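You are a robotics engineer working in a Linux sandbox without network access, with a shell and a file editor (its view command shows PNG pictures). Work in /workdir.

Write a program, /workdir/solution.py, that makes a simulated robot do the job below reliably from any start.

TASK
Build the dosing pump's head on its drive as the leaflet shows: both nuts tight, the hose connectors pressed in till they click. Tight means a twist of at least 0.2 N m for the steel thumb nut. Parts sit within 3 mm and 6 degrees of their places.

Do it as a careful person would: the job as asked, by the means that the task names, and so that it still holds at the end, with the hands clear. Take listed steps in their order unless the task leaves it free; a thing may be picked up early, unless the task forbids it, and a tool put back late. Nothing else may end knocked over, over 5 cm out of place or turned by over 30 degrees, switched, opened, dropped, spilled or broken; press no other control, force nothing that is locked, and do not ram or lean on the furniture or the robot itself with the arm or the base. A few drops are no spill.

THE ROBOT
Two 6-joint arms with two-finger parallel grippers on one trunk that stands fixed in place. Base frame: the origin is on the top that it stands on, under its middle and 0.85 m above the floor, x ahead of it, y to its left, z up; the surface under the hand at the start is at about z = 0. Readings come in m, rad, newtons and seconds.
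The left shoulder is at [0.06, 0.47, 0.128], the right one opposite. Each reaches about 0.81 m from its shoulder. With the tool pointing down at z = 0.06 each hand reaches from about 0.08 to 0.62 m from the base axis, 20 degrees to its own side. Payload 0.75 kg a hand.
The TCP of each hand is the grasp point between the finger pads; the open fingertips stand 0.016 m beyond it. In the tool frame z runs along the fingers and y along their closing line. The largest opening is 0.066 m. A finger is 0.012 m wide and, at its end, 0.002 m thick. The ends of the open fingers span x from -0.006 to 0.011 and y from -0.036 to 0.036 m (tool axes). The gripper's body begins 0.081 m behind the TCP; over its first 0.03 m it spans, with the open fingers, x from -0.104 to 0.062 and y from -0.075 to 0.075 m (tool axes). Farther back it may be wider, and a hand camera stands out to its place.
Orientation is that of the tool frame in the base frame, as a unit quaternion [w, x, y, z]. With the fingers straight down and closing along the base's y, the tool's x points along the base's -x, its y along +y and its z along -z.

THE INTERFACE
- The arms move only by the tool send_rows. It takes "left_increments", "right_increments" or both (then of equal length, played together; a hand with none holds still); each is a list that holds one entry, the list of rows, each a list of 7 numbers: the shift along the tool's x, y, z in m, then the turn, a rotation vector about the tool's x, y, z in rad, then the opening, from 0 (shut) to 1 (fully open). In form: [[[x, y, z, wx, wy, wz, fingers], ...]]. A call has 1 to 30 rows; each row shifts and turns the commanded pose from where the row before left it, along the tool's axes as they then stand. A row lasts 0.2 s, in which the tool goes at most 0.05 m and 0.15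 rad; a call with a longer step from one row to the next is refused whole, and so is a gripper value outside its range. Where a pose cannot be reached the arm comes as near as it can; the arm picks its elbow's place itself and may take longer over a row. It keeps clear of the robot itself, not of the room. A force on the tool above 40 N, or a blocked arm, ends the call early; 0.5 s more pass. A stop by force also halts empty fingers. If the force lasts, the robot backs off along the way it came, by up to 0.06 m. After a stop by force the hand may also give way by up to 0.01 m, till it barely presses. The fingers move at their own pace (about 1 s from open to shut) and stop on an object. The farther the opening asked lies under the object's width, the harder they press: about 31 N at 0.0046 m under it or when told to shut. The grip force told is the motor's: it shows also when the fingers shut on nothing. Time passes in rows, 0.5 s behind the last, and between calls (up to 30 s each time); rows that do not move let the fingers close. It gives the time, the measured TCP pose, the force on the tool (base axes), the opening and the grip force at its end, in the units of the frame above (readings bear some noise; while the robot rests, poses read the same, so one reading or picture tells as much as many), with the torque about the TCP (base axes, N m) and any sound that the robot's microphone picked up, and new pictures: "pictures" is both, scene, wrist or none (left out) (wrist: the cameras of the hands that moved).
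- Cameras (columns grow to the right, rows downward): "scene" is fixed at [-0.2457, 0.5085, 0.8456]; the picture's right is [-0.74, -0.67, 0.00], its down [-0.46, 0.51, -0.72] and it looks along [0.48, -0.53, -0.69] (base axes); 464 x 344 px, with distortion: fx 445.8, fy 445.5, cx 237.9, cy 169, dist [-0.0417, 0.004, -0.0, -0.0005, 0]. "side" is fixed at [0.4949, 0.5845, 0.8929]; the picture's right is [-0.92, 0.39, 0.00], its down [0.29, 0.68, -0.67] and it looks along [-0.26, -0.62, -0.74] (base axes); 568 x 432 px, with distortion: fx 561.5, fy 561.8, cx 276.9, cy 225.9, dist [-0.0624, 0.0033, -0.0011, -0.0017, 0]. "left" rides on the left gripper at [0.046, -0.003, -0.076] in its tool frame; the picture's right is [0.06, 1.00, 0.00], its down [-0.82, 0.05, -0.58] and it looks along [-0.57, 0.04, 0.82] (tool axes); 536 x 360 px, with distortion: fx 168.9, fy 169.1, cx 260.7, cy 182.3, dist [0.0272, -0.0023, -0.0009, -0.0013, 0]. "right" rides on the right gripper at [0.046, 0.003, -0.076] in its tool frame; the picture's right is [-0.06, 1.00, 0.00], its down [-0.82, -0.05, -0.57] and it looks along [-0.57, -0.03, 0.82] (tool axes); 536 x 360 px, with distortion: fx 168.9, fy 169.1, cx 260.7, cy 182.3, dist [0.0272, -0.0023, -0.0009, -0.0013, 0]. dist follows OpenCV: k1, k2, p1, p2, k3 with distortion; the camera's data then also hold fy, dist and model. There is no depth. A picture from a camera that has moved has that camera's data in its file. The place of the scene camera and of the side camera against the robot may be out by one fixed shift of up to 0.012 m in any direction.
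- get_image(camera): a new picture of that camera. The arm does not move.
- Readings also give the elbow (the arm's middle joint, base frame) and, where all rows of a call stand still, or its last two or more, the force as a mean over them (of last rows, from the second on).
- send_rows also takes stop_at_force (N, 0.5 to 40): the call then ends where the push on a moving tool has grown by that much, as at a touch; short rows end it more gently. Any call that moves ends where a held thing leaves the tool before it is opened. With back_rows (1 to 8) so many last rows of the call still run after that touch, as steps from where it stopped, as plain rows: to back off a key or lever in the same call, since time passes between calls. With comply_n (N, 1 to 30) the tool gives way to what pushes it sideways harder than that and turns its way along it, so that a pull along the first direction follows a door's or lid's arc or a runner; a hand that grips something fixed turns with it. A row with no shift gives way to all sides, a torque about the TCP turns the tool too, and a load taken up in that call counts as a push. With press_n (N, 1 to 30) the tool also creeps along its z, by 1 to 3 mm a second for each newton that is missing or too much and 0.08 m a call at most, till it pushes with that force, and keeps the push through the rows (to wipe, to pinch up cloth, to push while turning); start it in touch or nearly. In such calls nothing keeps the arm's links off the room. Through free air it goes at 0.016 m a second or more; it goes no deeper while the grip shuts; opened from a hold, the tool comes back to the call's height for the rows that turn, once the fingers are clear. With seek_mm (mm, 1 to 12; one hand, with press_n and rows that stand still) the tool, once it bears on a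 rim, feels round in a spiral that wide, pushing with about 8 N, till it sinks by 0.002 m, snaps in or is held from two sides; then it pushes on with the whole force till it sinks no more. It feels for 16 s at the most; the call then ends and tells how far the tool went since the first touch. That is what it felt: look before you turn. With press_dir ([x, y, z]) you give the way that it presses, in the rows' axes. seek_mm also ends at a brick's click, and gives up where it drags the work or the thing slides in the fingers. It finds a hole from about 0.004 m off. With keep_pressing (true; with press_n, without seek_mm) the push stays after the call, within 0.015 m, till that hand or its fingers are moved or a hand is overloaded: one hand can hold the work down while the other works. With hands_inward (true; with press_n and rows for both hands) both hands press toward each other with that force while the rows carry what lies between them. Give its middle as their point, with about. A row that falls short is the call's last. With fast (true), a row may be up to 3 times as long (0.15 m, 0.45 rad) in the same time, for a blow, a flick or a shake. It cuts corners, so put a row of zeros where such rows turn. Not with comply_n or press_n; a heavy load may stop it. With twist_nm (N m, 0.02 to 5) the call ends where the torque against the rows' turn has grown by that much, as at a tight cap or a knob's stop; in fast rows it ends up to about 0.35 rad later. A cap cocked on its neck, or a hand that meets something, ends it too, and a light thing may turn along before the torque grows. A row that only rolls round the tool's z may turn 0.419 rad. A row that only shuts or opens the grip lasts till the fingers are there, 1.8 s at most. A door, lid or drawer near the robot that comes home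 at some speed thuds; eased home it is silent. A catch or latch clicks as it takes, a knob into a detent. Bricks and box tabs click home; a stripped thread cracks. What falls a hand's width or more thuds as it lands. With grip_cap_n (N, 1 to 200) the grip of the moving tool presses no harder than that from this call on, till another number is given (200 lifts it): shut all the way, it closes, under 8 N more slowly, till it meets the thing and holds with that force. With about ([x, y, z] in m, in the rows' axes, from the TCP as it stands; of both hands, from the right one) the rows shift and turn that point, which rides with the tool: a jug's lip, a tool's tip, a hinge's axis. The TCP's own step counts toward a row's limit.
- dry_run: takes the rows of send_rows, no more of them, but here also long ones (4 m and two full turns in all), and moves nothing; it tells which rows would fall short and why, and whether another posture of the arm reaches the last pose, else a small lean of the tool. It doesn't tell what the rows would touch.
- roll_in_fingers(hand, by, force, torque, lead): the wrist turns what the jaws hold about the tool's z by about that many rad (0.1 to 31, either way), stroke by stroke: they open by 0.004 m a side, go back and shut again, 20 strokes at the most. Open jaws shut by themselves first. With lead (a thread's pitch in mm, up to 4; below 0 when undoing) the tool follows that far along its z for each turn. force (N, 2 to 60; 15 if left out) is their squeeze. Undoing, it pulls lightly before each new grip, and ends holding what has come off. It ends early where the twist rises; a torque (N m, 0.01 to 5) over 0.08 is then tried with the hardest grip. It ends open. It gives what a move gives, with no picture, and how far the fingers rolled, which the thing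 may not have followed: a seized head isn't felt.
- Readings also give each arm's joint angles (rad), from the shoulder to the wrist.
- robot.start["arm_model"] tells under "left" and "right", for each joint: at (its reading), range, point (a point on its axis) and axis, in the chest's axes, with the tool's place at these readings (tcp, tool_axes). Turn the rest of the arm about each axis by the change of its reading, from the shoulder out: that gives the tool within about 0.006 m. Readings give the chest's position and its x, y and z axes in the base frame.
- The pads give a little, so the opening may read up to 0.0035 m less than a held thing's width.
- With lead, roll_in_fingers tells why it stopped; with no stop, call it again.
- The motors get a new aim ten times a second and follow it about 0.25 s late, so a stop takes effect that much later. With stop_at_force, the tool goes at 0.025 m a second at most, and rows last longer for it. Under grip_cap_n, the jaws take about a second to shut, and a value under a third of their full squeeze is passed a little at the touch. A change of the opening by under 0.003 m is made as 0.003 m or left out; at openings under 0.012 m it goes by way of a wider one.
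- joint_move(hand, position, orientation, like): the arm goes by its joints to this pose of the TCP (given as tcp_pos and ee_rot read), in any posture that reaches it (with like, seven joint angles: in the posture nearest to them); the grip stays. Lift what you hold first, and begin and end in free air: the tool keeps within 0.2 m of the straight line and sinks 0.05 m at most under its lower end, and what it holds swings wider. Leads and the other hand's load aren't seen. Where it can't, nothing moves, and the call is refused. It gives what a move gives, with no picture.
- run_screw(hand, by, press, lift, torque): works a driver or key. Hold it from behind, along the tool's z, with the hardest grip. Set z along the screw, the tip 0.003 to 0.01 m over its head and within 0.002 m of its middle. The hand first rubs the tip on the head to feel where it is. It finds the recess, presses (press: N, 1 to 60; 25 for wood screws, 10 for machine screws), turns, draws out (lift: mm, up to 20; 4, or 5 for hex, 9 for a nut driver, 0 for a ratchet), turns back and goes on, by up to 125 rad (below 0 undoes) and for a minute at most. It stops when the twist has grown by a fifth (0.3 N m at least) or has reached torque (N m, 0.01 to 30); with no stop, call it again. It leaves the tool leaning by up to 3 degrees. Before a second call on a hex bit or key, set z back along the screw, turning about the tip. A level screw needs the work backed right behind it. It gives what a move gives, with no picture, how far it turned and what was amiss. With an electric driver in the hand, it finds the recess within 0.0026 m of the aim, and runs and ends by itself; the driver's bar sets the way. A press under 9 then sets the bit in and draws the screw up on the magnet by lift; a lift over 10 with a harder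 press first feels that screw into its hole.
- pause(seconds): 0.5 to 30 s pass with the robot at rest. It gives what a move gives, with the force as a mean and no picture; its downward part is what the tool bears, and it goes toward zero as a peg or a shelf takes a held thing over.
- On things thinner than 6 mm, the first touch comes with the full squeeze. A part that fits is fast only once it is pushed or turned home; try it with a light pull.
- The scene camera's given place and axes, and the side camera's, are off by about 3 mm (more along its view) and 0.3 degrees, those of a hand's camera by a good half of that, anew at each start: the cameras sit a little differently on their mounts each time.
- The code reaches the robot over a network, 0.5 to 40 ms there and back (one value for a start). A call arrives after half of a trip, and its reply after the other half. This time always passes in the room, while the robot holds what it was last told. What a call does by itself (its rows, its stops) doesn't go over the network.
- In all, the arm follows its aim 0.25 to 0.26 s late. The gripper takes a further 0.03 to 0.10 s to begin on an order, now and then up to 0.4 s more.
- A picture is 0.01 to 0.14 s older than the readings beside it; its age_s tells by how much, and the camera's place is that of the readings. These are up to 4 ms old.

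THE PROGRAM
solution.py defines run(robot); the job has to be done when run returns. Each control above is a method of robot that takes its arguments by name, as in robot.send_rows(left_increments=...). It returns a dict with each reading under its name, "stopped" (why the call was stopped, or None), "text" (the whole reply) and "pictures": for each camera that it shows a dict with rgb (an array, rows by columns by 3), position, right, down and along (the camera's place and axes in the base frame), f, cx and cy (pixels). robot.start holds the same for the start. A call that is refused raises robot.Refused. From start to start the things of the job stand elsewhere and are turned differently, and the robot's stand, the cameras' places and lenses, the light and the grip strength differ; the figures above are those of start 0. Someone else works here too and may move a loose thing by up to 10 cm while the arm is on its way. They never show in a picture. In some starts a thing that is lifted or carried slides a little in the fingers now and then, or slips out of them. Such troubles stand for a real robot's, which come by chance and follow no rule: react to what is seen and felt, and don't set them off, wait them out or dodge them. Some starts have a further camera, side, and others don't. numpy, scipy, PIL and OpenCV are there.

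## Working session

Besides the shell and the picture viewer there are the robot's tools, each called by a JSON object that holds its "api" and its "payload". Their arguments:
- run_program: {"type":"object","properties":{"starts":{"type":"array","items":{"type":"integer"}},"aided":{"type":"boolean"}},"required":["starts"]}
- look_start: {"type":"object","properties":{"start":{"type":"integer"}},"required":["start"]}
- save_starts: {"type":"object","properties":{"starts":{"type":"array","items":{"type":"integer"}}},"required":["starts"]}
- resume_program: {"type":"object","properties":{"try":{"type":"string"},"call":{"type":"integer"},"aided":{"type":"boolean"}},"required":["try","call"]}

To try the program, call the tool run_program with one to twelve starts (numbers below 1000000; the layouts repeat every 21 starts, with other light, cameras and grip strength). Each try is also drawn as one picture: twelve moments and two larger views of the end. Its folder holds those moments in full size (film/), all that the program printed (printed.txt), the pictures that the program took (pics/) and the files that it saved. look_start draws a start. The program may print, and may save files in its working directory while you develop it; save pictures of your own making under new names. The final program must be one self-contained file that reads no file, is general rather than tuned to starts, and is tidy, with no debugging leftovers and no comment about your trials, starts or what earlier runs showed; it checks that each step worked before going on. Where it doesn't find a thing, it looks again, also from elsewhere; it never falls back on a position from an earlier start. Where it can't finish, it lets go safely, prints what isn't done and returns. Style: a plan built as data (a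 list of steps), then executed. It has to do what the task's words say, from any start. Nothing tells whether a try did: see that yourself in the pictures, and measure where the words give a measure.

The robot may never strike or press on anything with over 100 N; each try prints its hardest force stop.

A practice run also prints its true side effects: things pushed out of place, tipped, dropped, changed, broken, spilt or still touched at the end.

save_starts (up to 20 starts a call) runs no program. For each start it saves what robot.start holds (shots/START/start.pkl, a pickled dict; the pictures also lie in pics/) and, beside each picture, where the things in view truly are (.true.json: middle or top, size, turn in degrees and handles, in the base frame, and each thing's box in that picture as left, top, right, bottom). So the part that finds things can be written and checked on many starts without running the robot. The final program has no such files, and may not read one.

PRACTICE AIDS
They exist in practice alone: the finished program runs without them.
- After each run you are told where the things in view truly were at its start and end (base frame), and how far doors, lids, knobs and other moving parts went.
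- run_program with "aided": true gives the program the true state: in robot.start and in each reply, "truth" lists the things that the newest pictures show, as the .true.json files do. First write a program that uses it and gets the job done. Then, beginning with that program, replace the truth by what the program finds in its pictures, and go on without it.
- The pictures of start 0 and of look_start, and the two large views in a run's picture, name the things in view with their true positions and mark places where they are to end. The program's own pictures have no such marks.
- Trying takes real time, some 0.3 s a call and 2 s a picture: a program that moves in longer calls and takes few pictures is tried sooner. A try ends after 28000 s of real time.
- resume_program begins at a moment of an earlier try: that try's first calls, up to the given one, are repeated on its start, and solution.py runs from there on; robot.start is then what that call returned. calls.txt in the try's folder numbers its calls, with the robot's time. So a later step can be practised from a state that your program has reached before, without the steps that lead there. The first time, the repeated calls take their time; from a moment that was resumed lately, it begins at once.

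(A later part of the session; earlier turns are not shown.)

View /workdir/v/scene.png

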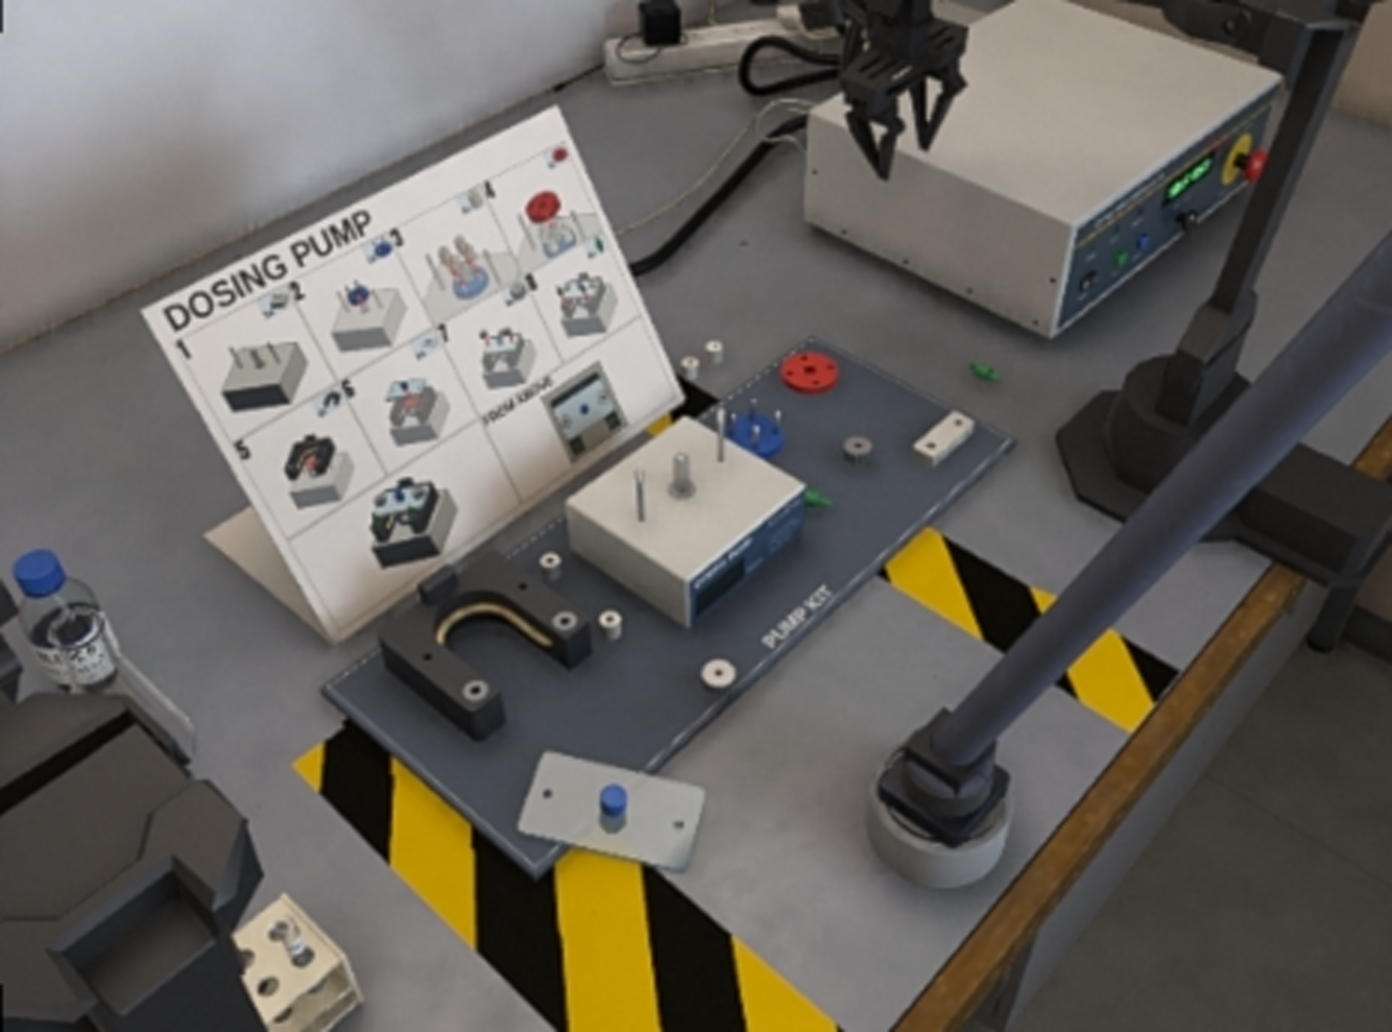

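View /workdir/v/side.png

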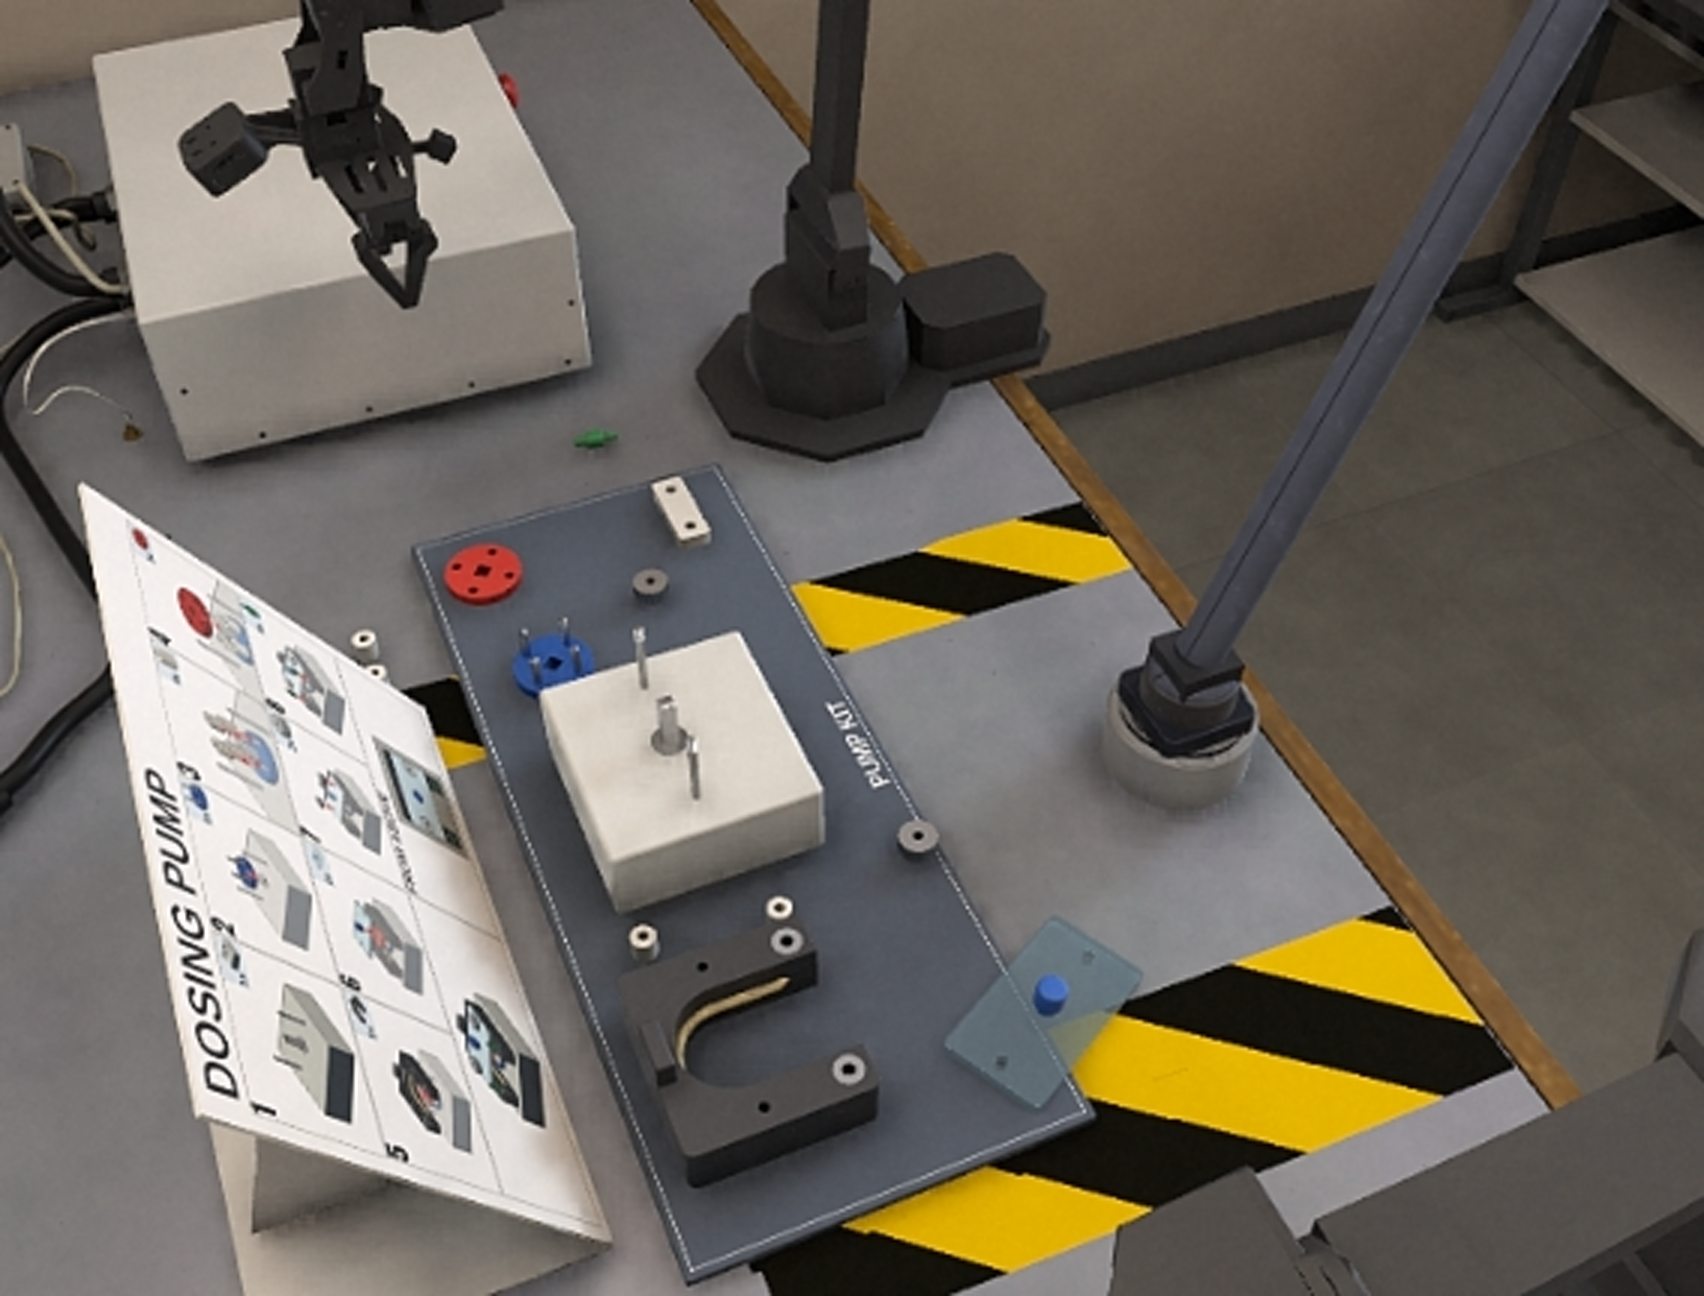

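```bash
cd /workdir; python3 -c "
import json,glob
for s in range(21):
    seen={}
    for f in sorted(glob.glob(f'shots/{s}/pics/*.true.json')):
        for t in json.load(open(f))['things']:
            seen[(t['name'],tuple(t['centre']))]=t
    print('---',s)
    for k,t in sorted(seen.items()):
        print('  ',t['name'],t['centre'],t['size'],t['yaw'],t['tilt'],t['foot_top_z'],{a:b for a,b in t.items() if a not in('name','centre','size','yaw','tilt','foot_top_z','box')} or '')
" > v/layouts.txt; head -c 29000 v/layouts.txt
```

```text
--- 0
   hose connector [0.265, -0.463, 0.007] [0.014, 0.014, 0.036] 175.0 91 [0.0, 0.014] 
   hose connector [0.274, -0.198, 0.015] [0.014, 0.014, 0.036] -74.0 91 [0.007, 0.023] 
   lab beaker [0.38, 0.39, 0.048] [0.075, 0.071, 0.095] -70.0 0 [0.0, 0.095] 
   pump cover [0.177, 0.149, 0.021] [0.124, 0.068, 0.026] 30.0 6 [0.0, 0.041] 
   pump drive [0.323, -0.087, 0.067] [0.15, 0.14, 0.118] -90.0 0 [0.008, 0.126] 
   pump roller [0.301, 0.029, 0.017] [0.016, 0.016, 0.017] -4.0 0 [0.008, 0.025] 
   pump roller [0.385, 0.016, 0.017] [0.016, 0.016, 0.017] -99.0 0 [0.008, 0.025] 
   pump roller [0.487, -0.305, 0.009] [0.016, 0.016, 0.017] 10.0 0 [0.0, 0.017] 
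   pump roller [0.488, -0.27, 0.009] [0.016, 0.016, 0.017] -25.0 0 [0.0, 0.017] 
   pump rotor [0.369, -0.229, 0.025] [0.056, 0.056, 0.034] -45.0 0 [0.008, 0.042] 
   rotor disc [0.391, -0.339, 0.013] [0.056, 0.056, 0.009] 145.0 0 [0.008, 0.017] 
   small beaker [0.39, 0.495, 0.034] [0.054, 0.051, 0.068] -120.0 0 [0.0, 0.068] 
   steel thumb nut [0.199, 0.011, 0.016] [0.026, 0.026, 0.016] -22.0 0 [0.008, 0.024] 
   steel thumb nut [0.282, -0.273, 0.016] [0.026, 0.026, 0.016] -180.0 0 [0.008, 0.024] 
   tube cassette [0.355, 0.113, 0.038] [0.124, 0.116, 0.059] -90.0 0 [0.008, 0.067] 
   water bottle cap [0.52, 0.49, 0.164] [0.036, 0.036, 0.016] -85.0 0 [0.156, 0.172] 
--- 1
   blank tube [0.222, 0.377, 0.055] [0.012, 0.012, 0.1] -90.0 1 [0.005, 0.105] 
   hose connector [0.245, -0.423, 0.007] [0.014, 0.014, 0.036] 67.0 91 [0.0, 0.014] 
   hose connector [0.363, -0.402, 0.007] [0.014, 0.014, 0.036] -153.0 91 [-0.001, 0.015] 
   pump cover [0.178, 0.083, 0.021] [0.124, 0.068, 0.026] 16.0 0 [0.008, 0.034] 
   pump drive [0.31, -0.068, 0.067] [0.15, 0.14, 0.118] -92.0 0 [0.008, 0.126] 
   pump kit board [0.295, -0.068, 0.01] [0.62, 0.25, 0.02] -92.0 0 [0.0, 0.02] 
   pump leaflet [0.585, -0.03, 0.133] [0.42, 0.193, 0.265] -90.0 0 [0.0, 0.265] 
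   pump roller [0.395, -0.34, 0.017] [0.016, 0.016, 0.017] -158.0 0 [0.008, 0.025] 
   pump roller [0.451, -0.18, 0.009] [0.016, 0.016, 0.017] -69.0 0 [0.0, 0.017] 
   pump roller [0.455, -0.044, 0.009] [0.016, 0.016, 0.017] -171.0 0 [0.0, 0.017] 
   pump roller [0.467, -0.37, 0.009] [0.016, 0.016, 0.017] 36.0 0 [0.0, 0.017] 
   pump rotor [0.378, -0.191, 0.025] [0.056, 0.056, 0.034] -92.0 0 [0.008, 0.042] 
   rotor disc [0.468, -0.305, 0.005] [0.056, 0.056, 0.009] -4.0 0 [0.0, 0.009] 
   steel thumb nut [0.174, 0.0, 0.016] [0.026, 0.026, 0.016] 125.0 0 [0.008, 0.024] 
   steel thumb nut [0.286, -0.373, 0.016] [0.026, 0.026, 0.016] -1.0 0 [0.008, 0.024] 
   tube cassette [0.348, 0.131, 0.038] [0.124, 0.116, 0.059] -92.0 0 [0.008, 0.067] 
--- 2
   hose connector [0.22, -0.165, 0.015] [0.014, 0.014, 0.036] -124.0 91 [0.007, 0.023] 
   hose connector [0.275, -0.382, 0.015] [0.014, 0.014, 0.036] -95.0 91 [0.007, 0.023] 
   lab beaker [0.38, 0.39, 0.048] [0.075, 0.071, 0.095] -70.0 0 [0.0, 0.095] 
   pump cover [0.193, 0.035, 0.021] [0.124, 0.068, 0.026] -84.0 0 [0.008, 0.034] 
   pump drive [0.325, -0.09, 0.067] [0.15, 0.14, 0.118] -90.0 0 [0.008, 0.126] 
   pump roller [0.357, -0.355, 0.017] [0.016, 0.016, 0.017] -176.0 0 [0.008, 0.025] 
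   pump roller [0.434, -0.163, 0.017] [0.016, 0.016, 0.017] -44.0 0 [0.008, 0.025] 
   pump roller [0.455, -0.126, 0.009] [0.016, 0.016, 0.017] 95.0 0 [0.0, 0.017] 
   pump roller [0.466, -0.208, 0.009] [0.016, 0.016, 0.017] -37.0 0 [0.0, 0.017] 
   pump rotor [0.38, -0.235, 0.025] [0.056, 0.056, 0.034] -90.0 0 [0.008, 0.042] 
   rotor disc [0.436, -0.344, 0.012] [0.056, 0.056, 0.009] 13.0 17 [-0.002, 0.026] 
   small beaker [0.39, 0.495, 0.034] [0.054, 0.051, 0.068] -120.0 0 [0.0, 0.068] 
   steel thumb nut [0.166, -0.309, 0.008] [0.026, 0.026, 0.016] -170.0 0 [0.0, 0.016] 
   steel thumb nut [0.269, -0.194, 0.016] [0.026, 0.026, 0.016] -180.0 0 [0.008, 0.024] 
   tube cassette [0.336, 0.206, 0.038] [0.124, 0.116, 0.059] 179.0 0 [0.008, 0.067] 
   water bottle cap [0.52, 0.49, 0.164] [0.036, 0.036, 0.016] -85.0 0 [0.156, 0.172] 
--- 3
   hose connector [0.231, -0.227, 0.015] [0.014, 0.014, 0.036] -30.0 91 [0.007, 0.023] 
   hose connector [0.269, 0.017, 0.015] [0.014, 0.014, 0.036] 113.0 91 [0.007, 0.023] 
   lab beaker [0.38, 0.39, 0.048] [0.075, 0.071, 0.095] -70.0 0 [0.0, 0.095] 
   pump cover [0.17, 0.094, 0.02] [0.124, 0.068, 0.026] 34.0 6 [0.0, 0.039] 
   pump drive [0.325, -0.09, 0.067] [0.15, 0.14, 0.118] -90.0 0 [0.008, 0.126] 
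   pump roller [0.317, -0.205, 0.017] [0.016, 0.016, 0.017] 108.0 0 [0.008, 0.025] 
   pump roller [0.365, 0.011, 0.017] [0.016, 0.016, 0.017] -68.0 0 [0.008, 0.025] 
   pump roller [0.464, -0.303, 0.009] [0.016, 0.016, 0.017] -64.0 0 [0.0, 0.017] 
   pump roller [0.467, -0.261, 0.009] [0.016, 0.016, 0.017] 99.0 0 [0.0, 0.017] 
   pump rotor [0.442, -0.171, 0.024] [0.056, 0.056, 0.034] -1.0 15 [0.0, 0.048] 
   rotor disc [0.377, -0.356, 0.013] [0.056, 0.056, 0.009] 76.0 0 [0.008, 0.017] 
   small beaker [0.39, 0.495, 0.034] [0.054, 0.051, 0.068] -120.0 0 [0.0, 0.068] 
   steel thumb nut [0.161, -0.12, 0.008] [0.026, 0.026, 0.016] 160.0 0 [0.0, 0.016] 
   steel thumb nut [0.305, -0.423, 0.013] [0.026, 0.026, 0.016] -173.0 90 [-0.003, 0.029] 
   tube cassette [0.4, 0.13, 0.038] [0.124, 0.116, 0.059] -91.0 0 [0.008, 0.067] 
   water bottle cap [0.52, 0.49, 0.164] [0.036, 0.036, 0.016] -85.0 0 [0.156, 0.172] 
--- 4
   hose connector [0.271, -0.322, 0.015] [0.014, 0.014, 0.036] 25.0 91 [0.007, 0.023] 
   hose connector [0.274, -0.366, 0.015] [0.014, 0.014, 0.036] -4.0 91 [0.007, 0.023] 
   lab beaker [0.38, 0.39, 0.048] [0.075, 0.071, 0.095] -70.0 0 [0.0, 0.095] 
   pump cover [0.187, 0.14, 0.021] [0.124, 0.068, 0.026] 60.0 0 [0.008, 0.034] 
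   pump drive [0.325, -0.09, 0.067] [0.15, 0.14, 0.118] -90.0 0 [0.008, 0.126] 
   pump roller [0.317, -0.379, 0.017] [0.016, 0.016, 0.017] -136.0 0 [0.008, 0.025] 
   pump roller [0.32, -0.199, 0.017] [0.016, 0.016, 0.017] -160.0 0 [0.008, 0.025] 
   pump roller [0.352, -0.312, 0.017] [0.016, 0.016, 0.017] -118.0 0 [0.008, 0.025] 
   pump roller [0.465, -0.059, 0.009] [0.016, 0.016, 0.017] 25.0 0 [0.0, 0.017] 
   pump rotor [0.408, -0.218, 0.025] [0.056, 0.056, 0.034] 14.0 0 [0.008, 0.042] 
   rotor disc [0.412, -0.318, 0.013] [0.056, 0.056, 0.009] 85.0 0 [0.008, 0.017] 
   small beaker [0.39, 0.495, 0.034] [0.054, 0.051, 0.068] -120.0 0 [0.0, 0.068] 
   steel thumb nut [0.165, -0.189, 0.008] [0.026, 0.026, 0.016] 145.0 0 [0.0, 0.016] 
   steel thumb nut [0.177, -0.031, 0.011] [0.026, 0.026, 0.016] 126.0 42 [-0.007, 0.03] 
   tube cassette [0.393, 0.135, 0.038] [0.124, 0.116, 0.059] -62.0 0 [0.008, 0.067] 
   water bottle cap [0.52, 0.49, 0.164] [0.036, 0.036, 0.016] -85.0 0 [0.156, 0.172] 
--- 5
   hose connector [0.1, -0.267, 0.007] [0.014, 0.014, 0.036] 162.0 91 [-0.002, 0.016] 
   hose connector [0.131, -0.27, 0.007] [0.014, 0.014, 0.036] -49.0 91 [-0.003, 0.017] 
   lab beaker [0.38, 0.39, 0.048] [0.075, 0.071, 0.095] -70.0 0 [0.0, 0.095] 
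   pump cover [0.187, 0.161, 0.021] [0.124, 0.068, 0.026] 104.0 0 [0.008, 0.034] 
   pump drive [0.311, -0.076, 0.067] [0.15, 0.14, 0.118] -91.0 0 [0.008, 0.126] 
   pump roller [0.41, -0.009, 0.017] [0.016, 0.016, 0.017] -144.0 0 [0.008, 0.025] 
   pump roller [0.418, -0.155, 0.017] [0.016, 0.016, 0.017] -103.0 0 [0.008, 0.025] 
   pump roller [0.429, -0.207, 0.007] [0.016, 0.016, 0.017] 75.0 90 [-0.003, 0.018] 
   pump roller [0.455, -0.282, 0.009] [0.016, 0.016, 0.017] -49.0 0 [0.0, 0.017] 
   pump rotor [0.364, -0.221, 0.025] [0.056, 0.056, 0.034] -91.0 0 [0.008, 0.042] 
   rotor disc [0.319, -0.304, 0.013] [0.056, 0.056, 0.009] -163.0 0 [0.008, 0.017] 
   small beaker [0.39, 0.495, 0.034] [0.054, 0.051, 0.068] -120.0 0 [0.0, 0.068] 
   steel thumb nut [0.181, -0.19, 0.016] [0.026, 0.026, 0.016] -85.0 0 [0.008, 0.024] 
   steel thumb nut [0.336, -0.466, 0.008] [0.026, 0.026, 0.016] -35.0 0 [0.0, 0.016] 
   tube cassette [0.376, 0.127, 0.038] [0.124, 0.116, 0.059] -108.0 0 [0.008, 0.067] 
   water bottle cap [0.52, 0.49, 0.164] [0.036, 0.036, 0.016] -85.0 0 [0.156, 0.172] 
--- 6
   hose connector [0.218, -0.162, 0.015] [0.014, 0.014, 0.036] -112.0 91 [0.007, 0.023] 
   hose connector [0.237, -0.418, 0.007] [0.014, 0.014, 0.036] -76.0 91 [0.0, 0.014] 
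   lab beaker [0.38, 0.39, 0.048] [0.075, 0.071, 0.095] -70.0 0 [0.0, 0.095] 
   pump cover [0.174, 0.059, 0.02] [0.124, 0.068, 0.026] 103.0 8 [0.0, 0.039] 
   pump drive [0.325, -0.09, 0.067] [0.15, 0.14, 0.118] -90.0 0 [0.008, 0.126] 
   pump roller [0.313, -0.375, 0.017] [0.016, 0.016, 0.017] -173.0 0 [0.008, 0.025] 
   pump roller [0.389, -0.311, 0.017] [0.016, 0.016, 0.017] 30.0 0 [0.008, 0.025] 
   pump roller [0.422, -0.019, 0.017] [0.016, 0.016, 0.017] -46.0 0 [0.008, 0.025] 
   pump roller [0.459, -0.012, 0.009] [0.016, 0.016, 0.017] 14.0 0 [0.0, 0.017] 
   pump rotor [0.414, -0.231, 0.025] [0.056, 0.056, 0.034] 24.0 0 [0.008, 0.042] 
   rotor disc [0.426, -0.378, 0.013] [0.056, 0.056, 0.009] 59.0 0 [0.008, 0.017] 
   small beaker [0.39, 0.495, 0.034] [0.054, 0.051, 0.068] -120.0 0 [0.0, 0.068] 
   steel thumb nut [0.048, -0.228, 0.008] [0.026, 0.026, 0.016] -136.0 0 [0.0, 0.016] 
   steel thumb nut [0.227, -0.236, 0.016] [0.026, 0.026, 0.016] 46.0 0 [0.008, 0.024] 
   tube cassette [0.373, 0.188, 0.038] [0.124, 0.116, 0.059] -104.0 0 [0.008, 0.067] 
   water bottle cap [0.52, 0.49, 0.164] [0.036, 0.036, 0.016] -85.0 0 [0.156, 0.172] 
--- 7
   hose connector [0.202, -0.068, 0.015] [0.014, 0.014, 0.036] 106.0 91 [0.007, 0.023] 
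   hose connector [0.352, -0.382, 0.015] [0.014, 0.014, 0.036] -64.0 91 [0.007, 0.023] 
   lab beaker [0.38, 0.39, 0.048] [0.075, 0.071, 0.095] -70.0 0 [0.0, 0.095] 
   pump cover [0.201, 0.197, 0.021] [0.124, 0.068, 0.026] -59.0 0 [0.008, 0.034] 
   pump drive [0.325, -0.09, 0.067] [0.15, 0.14, 0.118] -90.0 0 [0.008, 0.126] 
   pump roller [0.306, -0.277, 0.017] [0.016, 0.016, 0.017] 102.0 0 [0.008, 0.025] 
   pump roller [0.359, 0.015, 0.017] [0.016, 0.016, 0.017] -149.0 0 [0.008, 0.025] 
   pump roller [0.474, -0.275, 0.009] [0.016, 0.016, 0.017] -141.0 0 [0.0, 0.017] 
   pump roller [0.476, -0.337, 0.009] [0.016, 0.016, 0.017] -118.0 0 [0.0, 0.017] 
   pump rotor [0.386, -0.246, 0.025] [0.056, 0.056, 0.034] -1.0 0 [0.008, 0.042] 
   rotor disc [0.404, -0.33, 0.013] [0.056, 0.056, 0.009] -3.0 0 [0.008, 0.017] 
   small beaker [0.39, 0.495, 0.034] [0.054, 0.051, 0.068] -120.0 0 [0.0, 0.068] 
   steel thumb nut [0.191, -0.464, 0.008] [0.026, 0.026, 0.016] -32.0 0 [0.0, 0.016] 
   steel thumb nut [0.212, -0.202, 0.016] [0.026, 0.026, 0.016] 86.0 0 [0.008, 0.024] 
   tube cassette [0.377, 0.154, 0.038] [0.124, 0.116, 0.059] 153.0 0 [0.008, 0.067] 
   water bottle cap [0.52, 0.49, 0.164] [0.036, 0.036, 0.016] -85.0 0 [0.156, 0.172] 
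--- 8
   hose connector [0.182, -0.184, 0.015] [0.014, 0.014, 0.036] -172.0 91 [0.007, 0.023] 
   hose connector [0.188, -0.115, 0.015] [0.014, 0.014, 0.036] 130.0 91 [0.007, 0.023] 
   lab beaker [0.38, 0.39, 0.048] [0.075, 0.071, 0.095] -70.0 0 [0.0, 0.095] 
   pump cover [0.215, 0.112, 0.021] [0.124, 0.068, 0.026] -88.0 0 [0.008, 0.034] 
   pump drive [0.314, -0.085, 0.067] [0.15, 0.14, 0.118] -88.0 0 [0.008, 0.126] 
   pump roller [0.323, -0.233, 0.017] [0.016, 0.016, 0.017] 3.0 0 [0.008, 0.025] 
   pump roller [0.407, -0.101, 0.017] [0.016, 0.016, 0.017] 10.0 0 [0.008, 0.025] 
   pump roller [0.46, -0.209, 0.009] [0.016, 0.016, 0.017] 50.0 0 [0.0, 0.017] 
   pump roller [0.465, -0.146, 0.009] [0.016, 0.016, 0.017] 117.0 0 [0.0, 0.017] 
   pump rotor [0.49, -0.287, 0.017] [0.056, 0.056, 0.034] 92.0 0 [0.0, 0.034] 
   rotor disc [0.371, -0.343, 0.013] [0.056, 0.056, 0.009] 6.0 0 [0.008, 0.017] 
   small beaker [0.39, 0.495, 0.034] [0.054, 0.051, 0.068] -120.0 0 [0.0, 0.068] 
   steel thumb nut [0.175, -0.332, 0.012] [0.026, 0.026, 0.016] -45.0 44 [-0.007, 0.03] 
   steel thumb nut [0.196, -0.018, 0.016] [0.026, 0.026, 0.016] 48.0 0 [0.008, 0.024] 
   tube cassette [0.33, 0.167, 0.038] [0.124, 0.116, 0.059] 105.0 0 [0.008, 0.067] 
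   water bottle cap [0.52, 0.49, 0.164] [0.036, 0.036, 0.016] -85.0 0 [0.156, 0.172] 
--- 9
   hose connector [0.188, -0.212, 0.015] [0.014, 0.014, 0.036] 159.0 91 [0.007, 0.023] 
   hose connector [0.234, -0.032, 0.015] [0.014, 0.014, 0.036] 82.0 91 [0.007, 0.023] 
   lab beaker [0.38, 0.39, 0.048] [0.075, 0.071, 0.095] -70.0 0 [0.0, 0.095] 
   pump cover [0.251, 0.057, 0.021] [0.124, 0.068, 0.026] 17.0 0 [0.008, 0.034] 
   pump drive [0.325, -0.09, 0.067] [0.15, 0.14, 0.118] -90.0 0 [0.008, 0.126] 
   pump roller [0.302, -0.227, 0.017] [0.016, 0.016, 0.017] 35.0 0 [0.008, 0.025] 
   pump roller [0.387, -0.196, 0.017] [0.016, 0.016, 0.017] 125.0 0 [0.008, 0.025] 
   pump roller [0.466, -0.138, 0.009] [0.016, 0.016, 0.017] -16.0 0 [0.0, 0.017] 
   pump roller [0.487, -0.306, 0.009] [0.016, 0.016, 0.017] 89.0 0 [0.0, 0.017] 
   pump rotor [0.486, -0.367, 0.017] [0.056, 0.056, 0.034] -171.0 0 [0.0, 0.034] 
   rotor disc [0.389, -0.251, 0.013] [0.056, 0.056, 0.009] -1.0 0 [0.008, 0.017] 
   small beaker [0.39, 0.495, 0.034] [0.054, 0.051, 0.068] -120.0 0 [0.0, 0.068] 
   steel thumb nut [0.162, -0.129, 0.008] [0.026, 0.026, 0.016] 24.0 0 [0.0, 0.016] 
   steel thumb nut [0.223, -0.078, 0.016] [0.026, 0.026, 0.016] -3.0 0 [0.008, 0.024] 
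   tube cassette [0.396, 0.116, 0.038] [0.124, 0.116, 0.059] -85.0 0 [0.008, 0.067] 
   water bottle cap [0.52, 0.49, 0.164] [0.036, 0.036, 0.016] -85.0 0 [0.156, 0.172] 
--- 10
   hose connector [0.164, -0.323, 0.007] [0.014, 0.014, 0.036] -113.0 91 [0.0, 0.014] 
   hose connector [0.238, -0.468, 0.007] [0.014, 0.014, 0.036] -126.0 91 [0.0, 0.014] 
   lab beaker [0.38, 0.39, 0.048] [0.075, 0.071, 0.095] -70.0 0 [0.0, 0.095] 
   pump cover [0.178, -0.066, 0.02] [0.124, 0.068, 0.026] 58.0 7 [0.0, 0.041] 
   pump drive [0.325, -0.09, 0.067] [0.15, 0.14, 0.118] -90.0 0 [0.008, 0.126] 
   pump roller [0.316, -0.207, 0.017] [0.016, 0.016, 0.017] -64.0 0 [0.008, 0.025] 
   pump roller [0.456, -0.226, 0.009] [0.016, 0.016, 0.017] -100.0 0 [0.0, 0.017] 
   pump roller [0.467, -0.275, 0.009] [0.016, 0.016, 0.017] 178.0 0 [0.0, 0.017] 
   pump roller [0.468, -0.319, 0.009] [0.016, 0.016, 0.017] 139.0 0 [0.0, 0.017] 
   pump rotor [0.38, -0.235, 0.025] [0.056, 0.056, 0.034] -90.0 0 [0.008, 0.042] 
   rotor disc [0.401, -0.341, 0.013] [0.056, 0.056, 0.009] 164.0 0 [0.008, 0.017] 
   small beaker [0.39, 0.495, 0.034] [0.054, 0.051, 0.068] -120.0 0 [0.0, 0.068] 
   steel thumb nut [0.233, -0.299, 0.016] [0.026, 0.026, 0.016] 113.0 0 [0.008, 0.024] 
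   steel thumb nut [0.315, -0.467, 0.008] [0.026, 0.026, 0.016] -173.0 0 [0.0, 0.016] 
   tube cassette [0.298, 0.169, 0.038] [0.124, 0.116, 0.059] -135.0 0 [0.008, 0.067] 
   water bottle cap [0.52, 0.49, 0.164] [0.036, 0.036, 0.016] -85.0 0 [0.156, 0.172] 
--- 11
   blank tube [0.222, 0.377, 0.055] [0.012, 0.012, 0.1] -90.0 1 [0.005, 0.105] 
   hose connector [0.187, -0.302, 0.015] [0.014, 0.014, 0.036] -140.0 91 [0.007, 0.023] 
   hose connector [0.254, -0.44, 0.007] [0.014, 0.014, 0.036] 51.0 91 [0.0, 0.014] 
   pump cover [0.192, 0.121, 0.021] [0.124, 0.068, 0.026] 168.0 0 [0.008, 0.034] 
   pump drive [0.317, -0.078, 0.067] [0.15, 0.14, 0.118] -91.0 0 [0.008, 0.126] 
   pump kit board [0.302, -0.078, 0.01] [0.62, 0.25, 0.02] -91.0 0 [0.0, 0.02] 
   pump leaflet [0.593, -0.019, 0.133] [0.42, 0.193, 0.265] -90.0 0 [0.0, 0.265] 
   pump roller [0.343, -0.366, 0.017] [0.016, 0.016, 0.017] -26.0 0 [0.008, 0.025] 
   pump roller [0.367, -0.187, 0.017] [0.016, 0.016, 0.017] 150.0 0 [0.008, 0.025] 
   pump roller [0.417, 0.023, 0.017] [0.016, 0.016, 0.017] 121.0 0 [0.008, 0.025] 
   pump roller [0.419, -0.27, 0.017] [0.016, 0.016, 0.017] 9.0 0 [0.008, 0.025] 
   pump rotor [0.342, -0.289, 0.025] [0.056, 0.056, 0.034] -86.0 0 [0.008, 0.042] 
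   rotor disc [0.426, -0.352, 0.011] [0.056, 0.056, 0.009] -34.0 14 [-0.003, 0.025] 
   steel thumb nut [0.191, 0.041, 0.016] [0.026, 0.026, 0.016] 95.0 0 [0.008, 0.024] 
   steel thumb nut [0.211, -0.383, 0.016] [0.026, 0.026, 0.016] 13.0 0 [0.008, 0.024] 
   tube cassette [0.353, 0.121, 0.038] [0.124, 0.116, 0.059] -91.0 0 [0.008, 0.067] 
--- 12
   hose connector [0.181, -0.38, 0.008] [0.014, 0.014, 0.036] -129.0 103 [-0.004, 0.02] 
   hose connector [0.208, -0.234, 0.015] [0.014, 0.014, 0.036] -36.0 91 [0.007, 0.023] 
   lab beaker [0.38, 0.39, 0.048] [0.075, 0.071, 0.095] -70.0 0 [0.0, 0.095] 
   pump cover [0.187, 0.157, 0.021] [0.124, 0.068, 0.026] -154.0 0 [0.008, 0.034] 
   pump drive [0.31, -0.058, 0.067] [0.15, 0.14, 0.118] -92.0 0 [0.008, 0.126] 
   pump roller [0.303, -0.319, 0.017] [0.016, 0.016, 0.017] -71.0 0 [0.008, 0.025] 
   pump roller [0.458, -0.117, 0.009] [0.016, 0.016, 0.017] -28.0 0 [0.0, 0.017] 
   pump roller [0.459, -0.18, 0.009] [0.016, 0.016, 0.017] 10.0 0 [0.0, 0.017] 
   pump roller [0.467, -0.359, 0.009] [0.016, 0.016, 0.017] 155.0 0 [0.0, 0.017] 
   pump rotor [0.38, -0.199, 0.025] [0.056, 0.056, 0.034] -169.0 0 [0.008, 0.042] 
   rotor disc [0.383, -0.31, 0.013] [0.056, 0.056, 0.009] 101.0 0 [0.008, 0.017] 
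   small beaker [0.39, 0.495, 0.034] [0.054, 0.051, 0.068] -120.0 0 [0.0, 0.068] 
   steel thumb nut [0.178, 0.031, 0.016] [0.026, 0.026, 0.016] 124.0 0 [0.008, 0.024] 
   steel thumb nut [0.319, -0.431, 0.008] [0.026, 0.026, 0.016] 126.0 0 [0.0, 0.016] 
   tube cassette [0.389, 0.12, 0.038] [0.124, 0.116, 0.059] -115.0 0 [0.008, 0.067] 
   water bottle cap [0.52, 0.49, 0.164] [0.036, 0.036, 0.016] -85.0 0 [0.156, 0.172] 
--- 13
   hose connector [0.17, -0.171, 0.007] [0.014, 0.014, 0.036] -79.0 91 [0.0, 0.014] 
   hose connector [0.285, -0.264, 0.015] [0.014, 0.014, 0.036] -11.0 91 [0.007, 0.023] 
   lab beaker [0.38, 0.39, 0.048] [0.075, 0.071, 0.095] -70.0 0 [0.0, 0.095] 
   pump cover [0.191, 0.037, 0.021] [0.124, 0.068, 0.026] -4.0 0 [0.008, 0.034] 
   pump drive [0.325, -0.09, 0.067] [0.15, 0.14, 0.118] -90.0 0 [0.008, 0.126] 
   pump roller [0.294, -0.316, 0.017] [0.016, 0.016, 0.017] 52.0 0 [0.008, 0.025] 
   pump roller [0.429, -0.144, 0.017] [0.016, 0.016, 0.017] -127.0 0 [0.008, 0.025] 
   pump roller [0.461, -0.004, 0.009] [0.016, 0.016, 0.017] 102.0 0 [0.0, 0.017] 
   pump roller [0.47, -0.32, 0.009] [0.016, 0.016, 0.017] 143.0 0 [0.0, 0.017] 
   pump rotor [0.413, -0.237, 0.025] [0.056, 0.056, 0.034] -17.0 0 [0.008, 0.042] 
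   rotor disc [0.391, -0.371, 0.013] [0.056, 0.056, 0.009] 60.0 0 [0.008, 0.017] 
   small beaker [0.39, 0.495, 0.034] [0.054, 0.051, 0.068] -120.0 0 [0.0, 0.068] 
   steel thumb nut [0.257, -0.441, 0.008] [0.026, 0.026, 0.016] -150.0 0 [0.0, 0.016] 
   steel thumb nut [0.267, -0.383, 0.016] [0.026, 0.026, 0.016] -103.0 0 [0.008, 0.024] 
   tube cassette [0.393, 0.092, 0.038] [0.124, 0.116, 0.059] -89.0 0 [0.008, 0.067] 
   water bottle cap [0.52, 0.49, 0.164] [0.036, 0.036, 0.016] -85.0 0 [0.156, 0.172] 
--- 14
   hose connector [0.208, -0.308, 0.015] [0.014, 0.014, 0.036] -139.0 91 [0.007, 0.023] 
   hose connector [0.232, -0.439, 0.007] [0.014, 0.014, 0.036] -64.0 91 [0.0, 0.014] 
   lab beaker [0.38, 0.39, 0.048] [0.075, 0.071, 0.095] -70.0 0 [0.0, 0.095] 
   pump cover [0.224, 0.162, 0.021] [0.124, 0.068, 0.026] 94.0 0 [0.008, 0.034] 
   pump drive [0.331, -0.087, 0.067] [0.15, 0.14, 0.118] -90.0 0 [0.008, 0.126] 
   pump roller [0.304, -0.252, 0.017] [0.016, 0.016, 0.017] -160.0 0 [0.008, 0.025] 
   pump roller [0.388, 0.02, 0.017] [0.016, 0.016, 0.017] 10.0 0 [0.008, 0.025] 
   pump roller [0.431, -0.017, 0.017] [0.016, 0.016, 0.017] 40.0 0 [0.008, 0.025] 
   pump roller [0.453, -0.216, 0.007] [0.016, 0.016, 0.017] 89.0 90 [-0.003, 0.018] 
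   pump rotor [0.388, -0.232, 0.025] [0.056, 0.056, 0.034] -90.0 0 [0.008, 0.042] 
   rotor disc [0.458, -0.324, 0.01] [0.056, 0.056, 0.009] 124.0 11 [-0.002, 0.022] 
   small beaker [0.39, 0.495, 0.034] [0.054, 0.051, 0.068] -120.0 0 [0.0, 0.068] 
   steel thumb nut [0.299, -0.412, 0.013] [0.026, 0.026, 0.016] -176.0 90 [-0.003, 0.029] 
   steel thumb nut [0.323, -0.462, 0.008] [0.026, 0.026, 0.016] -5.0 0 [0.0, 0.016] 
   tube cassette [0.365, 0.148, 0.038] [0.124, 0.116, 0.059] 50.0 0 [0.008, 0.067] 
   water bottle cap [0.52, 0.49, 0.164] [0.036, 0.036, 0.016] -85.0 0 [0.156, 0.172] 
--- 15
   hose connector [0.203, -0.274, 0.015] [0.014, 0.014, 0.036] -99.0 91 [0.007, 0.023] 
   hose connector [0.412, -0.417, 0.007] [0.014, 0.014, 0.036] 178.0 91 [0.0, 0.014] 
   lab beaker [0.38, 0.39, 0.048] [0.075, 0.071, 0.095] -70.0 0 [0.0, 0.095] 
   pump cover [0.176, 0.024, 0.02] [0.124, 0.068, 0.026] -113.0 8 [0.0, 0.04] 
   pump drive [0.325, -0.09, 0.067] [0.15, 0.14, 0.118] -90.0 0 [0.008, 0.126] 
   pump roller [0.307, -0.359, 0.017] [0.016, 0.016, 0.017] -90.0 0 [0.008, 0.025] 
   pump roller [0.36, -0.369, 0.017] [0.016, 0.016, 0.017] -132.0 0 [0.008, 0.025] 
   pump roller [0.455, -0.076, 0.009] [0.016, 0.016, 0.017] -31.0 0 [0.0, 0.017] 
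   pump roller [0.481, -0.287, 0.009] [0.016, 0.016, 0.017] 167.0 0 [0.0, 0.017] 
   pump rotor [0.38, -0.235, 0.025] [0.056, 0.056, 0.034] -90.0 0 [0.008, 0.042] 
   rotor disc [0.391, -0.311, 0.013] [0.056, 0.056, 0.009] 170.0 0 [0.008, 0.017] 
   small beaker [0.39, 0.495, 0.034] [0.054, 0.051, 0.068] -120.0 0 [0.0, 0.068] 
   steel thumb nut [0.168, -0.135, 0.008] [0.026, 0.026, 0.016] 102.0 0 [0.0, 0.016] 
   steel thumb nut [0.271, -0.433, 0.008] [0.026, 0.026, 0.016] -79.0 0 [0.0, 0.016] 
   tube cassette [0.303, 0.212, 0.038] [0.124, 0.116, 0.059] -110.0 0 [0.008, 0.067] 
   water bottle cap [0.52, 0.49, 0.164] [0.036, 0.036, 0.016] -85.0 0 [0.156, 0.172] 
--- 16
   hose connector [0.163, -0.223, 0.007] [0.014, 0.014, 0.036] 69.0 91 [-0.001, 0.015] 
   hose connector [0.196, -0.121, 0.015] [0.014, 0.014, 0.036] 126.0 91 [0.007, 0.023] 
   lab beaker [0.38, 0.39, 0.048] [0.075, 0.071, 0.095] -70.0 0 [0.0, 0.095] 
   pump cover [0.287, 0.045, 0.021] [0.124, 0.068, 0.026] -2.0 0 [0.008, 0.034] 
   pump drive [0.331, -0.085, 0.067] [0.15, 0.14, 0.118] -91.0 0 [0.008, 0.126] 
   pump roller [0.309, -0.188, 0.017] [0.016, 0.016, 0.017] -151.0 0 [0.008, 0.025] 
   pump roller [0.326, -0.359, 0.017] [0.016, 0.016, 0.017] 84.0 0 [0.008, 0.025] 
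   pump roller [0.338, -0.32, 0.017] [0.016, 0.016, 0.017] 142.0 0 [0.008, 0.025] 
   pump roller [0.436, -0.072, 0.017] [0.016, 0.016, 0.017] 95.0 0 [0.008, 0.025] 
   pump rotor [0.417, -0.236, 0.025] [0.056, 0.056, 0.034] 145.0 0 [0.008, 0.042] 
   rotor disc [0.425, -0.352, 0.013] [0.056, 0.056, 0.009] 42.0 0 [0.008, 0.017] 
   small beaker [0.39, 0.495, 0.034] [0.054, 0.051, 0.068] -120.0 0 [0.0, 0.068] 
   steel thumb nut [0.165, -0.174, 0.008] [0.026, 0.026, 0.016] -63.0 0 [0.0, 0.016] 
   steel thumb nut [0.195, -0.358, 0.016] [0.026, 0.026, 0.016] 132.0 0 [0.008, 0.024] 
   tube cassette [0.38, 0.194, 0.038] [0.124, 0.116, 0.059] -73.0 0 [0.008, 0.067] 
   water bottle cap [0.52, 0.49, 0.164] [0.036, 0.036, 0.016] -85.0 0 [0.156, 0.172] 
--- 17
   hose connector [0.215, -0.154, 0.015] [0.014, 0.014, 0.036] -176.0 91 [0.007, 0.023] 
   hose connector [0.255, -0.235, 0.015] [0.014, 0.014, 0.036] -41.0 91 [0.007, 0.023] 
   lab beaker [0.38, 0.39, 0.048] [0.075, 0.071, 0.095] -70.0 0 [0.0, 0.095] 
   pump cover [0.159, -0.044, 0.019] [0.124, 0.068, 0.026] 63.0 6 [0.0, 0.039] 
   pump drive [0.315, -0.076, 0.067] [0.15, 0.14, 0.118] -90.0 0 [0.008, 0.126] 
   pump roller [0.304, -0.212, 0.017] [0.016, 0.016, 0.017] -17.0 0 [0.008, 0.025] 
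   pump roller [0.375, -0.186, 0.017] [0.016, 0.016, 0.017] 20.0 0 [0.008, 0.025] 
   pump roller [0.414, -0.241, 0.017] [0.016, 0.016, 0.017] -95.0 0 [0.008, 0.025] 
   pump roller [0.452, 0.046, 0.009] [0.016, 0.016, 0.017] -163.0 0 [0.0, 0.017] 
   pump rotor [0.489, -0.36, 0.017] [0.056, 0.056, 0.034] 14.0 0 [0.0, 0.034] 
   rotor disc [0.336, -0.358, 0.013] [0.056, 0.056, 0.009] -138.0 0 [0.008, 0.017] 
   small beaker [0.39, 0.495, 0.034] [0.054, 0.051, 0.068] -120.0 0 [0.0, 0.068] 
   steel thumb nut [0.198, -0.31, 0.016] [0.026, 0.026, 0.016] 156.0 0 [0.008, 0.024] 
   steel thumb nut [0.239, -0.384, 0.016] [0.026, 0.026, 0.016] 93.0 0 [0.008, 0.024] 
   tube cassette [0.387, 0.161, 0.038] [0.124, 0.116, 0.059] -76.0 0 [0.008, 0.067] 
   water bottle cap [0.52, 0.49, 0.164] [0.036, 0.036, 0.016] -85.0 0 [0.156, 0.172] 
--- 18
   hose connector [0.213, -0.252, 0.015] [0.014, 0.014, 0.036] -152.0 91 [0.008, 0.022] 
   hose connector [0.254, -0.256, 0.015] [0.014, 0.014, 0.036] 71.0 91 [0.008, 0.022] 
   lab beaker [0.38, 0.39, 0.048] [0.075, 0.071, 0.095] -70.0 0 [0.0, 0.095] 
   pump cover [0.223, 0.068, 0.021] [0.124, 0.068, 0.026] -178.0 0 [0.008, 0.034] 
   pump drive [0.325, -0.09, 0.067] [0.15, 0.14, 0.118] -90.0 0 [0.008, 0.126] 
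   pump roller [0.321, -0.349, 0.017] [0.016, 0.016, 0.017] 59.0 0 [0.008, 0.025] 
   pump roller [0.419, -0.13, 0.017] [0.016, 0.016, 0.017] 49.0 0 [0.008, 0.025] 
   pump roller [0.459, -0.354, 0.009] [0.016, 0.016, 0.017] 160.0 0 [0.0, 0.017] 
   pump roller [0.47, -0.232, 0.009] [0.016, 0.016, 0.017] -34.0 0 [0.0, 0.017] 
   pump rotor [0.38, -0.235, 0.025] [0.056, 0.056, 0.034] -90.0 0 [0.008, 0.042] 
   rotor disc [0.38, -0.33, 0.013] [0.056, 0.056, 0.009] -90.0 0 [0.008, 0.017] 
   small beaker [0.39, 0.495, 0.034] [0.054, 0.051, 0.068] -120.0 0 [0.0, 0.068] 
   steel thumb nut [0.171, -0.17, 0.013] [0.026, 0.026, 0.016] 90.0 90 [-0.003, 0.029] 
   steel thumb nut [0.225, -0.125, 0.016] [0.026, 0.026, 0.016] -2.0 0 [0.008, 0.024] 
   tube cassette [0.384, 0.211, 0.038] [0.124, 0.116, 0.059] -144.0 0 [0.008, 0.067] 
   water bottle cap [0.52, 0.49, 0.164] [0.036, 0.036, 0.016] -85.0 0 [0.156, 0.172] 
--- 19
   hose connector [0.185, -0.154, 0.015] [0.014, 0.014, 0.036] -168.0 91 [0.007, 0.023] 
   hose connector [0.267, -0.348, 0.015] [0.014, 0.014, 0.036] -114.0 91 [0.007, 0.023] 
   lab beaker [0.38, 0.39, 0.048] [0.075, 0.071, 0.095] -70.0 0 [0.0, 0.095] 
   pump cover [0.168, 0.145, 0.02] [0.124, 0.068, 0.026] -94.0 11 [0.0, 0.04] 
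   pump drive [0.314, -0.094, 0.067] [0.15, 0.14, 0.118] -90.0 0 [0.008, 0.126] 
   pump roller [0.307, -0.226, 0.017] [0.016, 0.016, 0.017] -92.0 0 [0.008, 0.025] 
   pump roller [0.47, -0.368, 0.009] [0.016, 0.016, 0.017] -159.0 0 [0.0, 0.017] 
   pump roller [0.471, -0.109, 0.009] [0.016, 0.016, 0.017] -173.0 0 [0.0, 0.017] 
   pump roller [0.475, -0.267, 0.009] [0.016, 0.016, 0.017] -134.0 0 [0.0, 0.017] 
   pump rotor [0.368, -0.24, 0.025] [0.056, 0.056, 0.034] -90.0 0 [0.008, 0.042] 
   rotor disc [0.346, -0.32, 0.013] [0.056, 0.056, 0.009] 7.0 0 [0.008, 0.017] 
   small beaker [0.39, 0.495, 0.034] [0.054, 0.051, 0.068] -120.0 0 [0.0, 0.068] 
   steel thumb nut [0.223, 0.044, 0.016] [0.026, 0.026, 0.016] 177.0 0 [0.008, 0.024] 
   steel thumb nut [0.271, -0.472, 0.008] [0.026, 0.026, 0.016] -172.0 0 [0.0, 0.016] 
   tube cassette [0.356, 0.083, 0.038] [0.124, 0.116, 0.059] -60.0 0 [0.008, 0.067] 
   water bottle cap [0.52, 0.49, 0.164] [0.036, 0.036, 0.016] -85.0 0 [0.156, 0.172] 
--- 20
   hose connector [0.197, -0.059, 0.015] [0.014, 0.014, 0.036] -160.0 91 [0.007, 0.023] 
   hose connector [0.246, -0.231, 0.015] [0.014, 0.014, 0.036] -56.0 91 [0.007, 0.023] 
   lab beaker [0.38, 0.39, 0.048] [0.075, 0.071, 0.095] -70.0 0 [0.0, 0.095] 
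   pump cover [0.217, 0.148, 0.021] [0.124, 0.068, 0.026] -133.0 0 [0.008, 0.034] 
   pump drive [0.325, -0.09, 0.067] [0.15, 0.14, 0.118] -90.0 0 [0.008, 0.126] 
   pump roller [0.307, -0.215, 0.017] [0.016, 0.016, 0.017] -90.0 0 [0.008, 0.025] 
   pump roller [0.326, -0.346, 0.017] [0.016, 0.016, 0.017] -46.0 0 [0.008, 0.025] 
   pump roller [0.453, 0.007, 0.009] [0.016, 0.016, 0.017] 17.0 0 [0.0, 0.017] 
   pump roller [0.482, -0.304, 0.009] [0.016, 0.016, 0.017] 27.0 0 [0.0, 0.017] 
   pump rotor [0.38, -0.235, 0.025] [0.056, 0.056, 0.034] -90.0 0 [0.008, 0.042] 
   rotor disc [0.385, -0.343, 0.013] [0.056, 0.056, 0.009] 11.0 0 [0.008, 0.017] 
   small beaker [0.39, 0.495, 0.034] [0.054, 0.051, 0.068] -120.0 0 [0.0, 0.068] 
   steel thumb nut [0.195, -0.313, 0.016] [0.026, 0.026, 0.016] -61.0 0 [0.008, 0.024] 
   steel thumb nut [0.202, -0.442, 0.008] [0.026, 0.026, 0.016] -36.0 0 [0.0, 0.016] 
   tube cassette [0.369, 0.153, 0.038] [0.124, 0.116, 0.059] 6.0 0 [0.008, 0.067] 
   water bottle cap [0.52, 0.49, 0.164] [0.036, 0.036, 0.016] -85.0 0 [0.156, 0.172] 
```

```bash
cd /workdir; python3 -c "
import pickle,numpy as np,cv2
for part,rng in enumerate([range(0,12),range(12,21)]):
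    ims=[]
    for s in rng:
        d=pickle.load(open(f'shots/{s}/start.pkl','rb'))
        im=d['pictures']['scene']['rgb'][:,:,::-1].copy()
        cv2.putText(im,str(s),(5,25),0,0.9,(0,255,255),2)
        ims.append(im)
    while len(ims)%4: ims.append(ims[0]*0)
    cv2.imwrite(f'v/all{part}.png',np.vstack([np.hstack(ims[i:i+4]) for i in range(0,len(ims),4)]))
"
```

```text
(no output)
```

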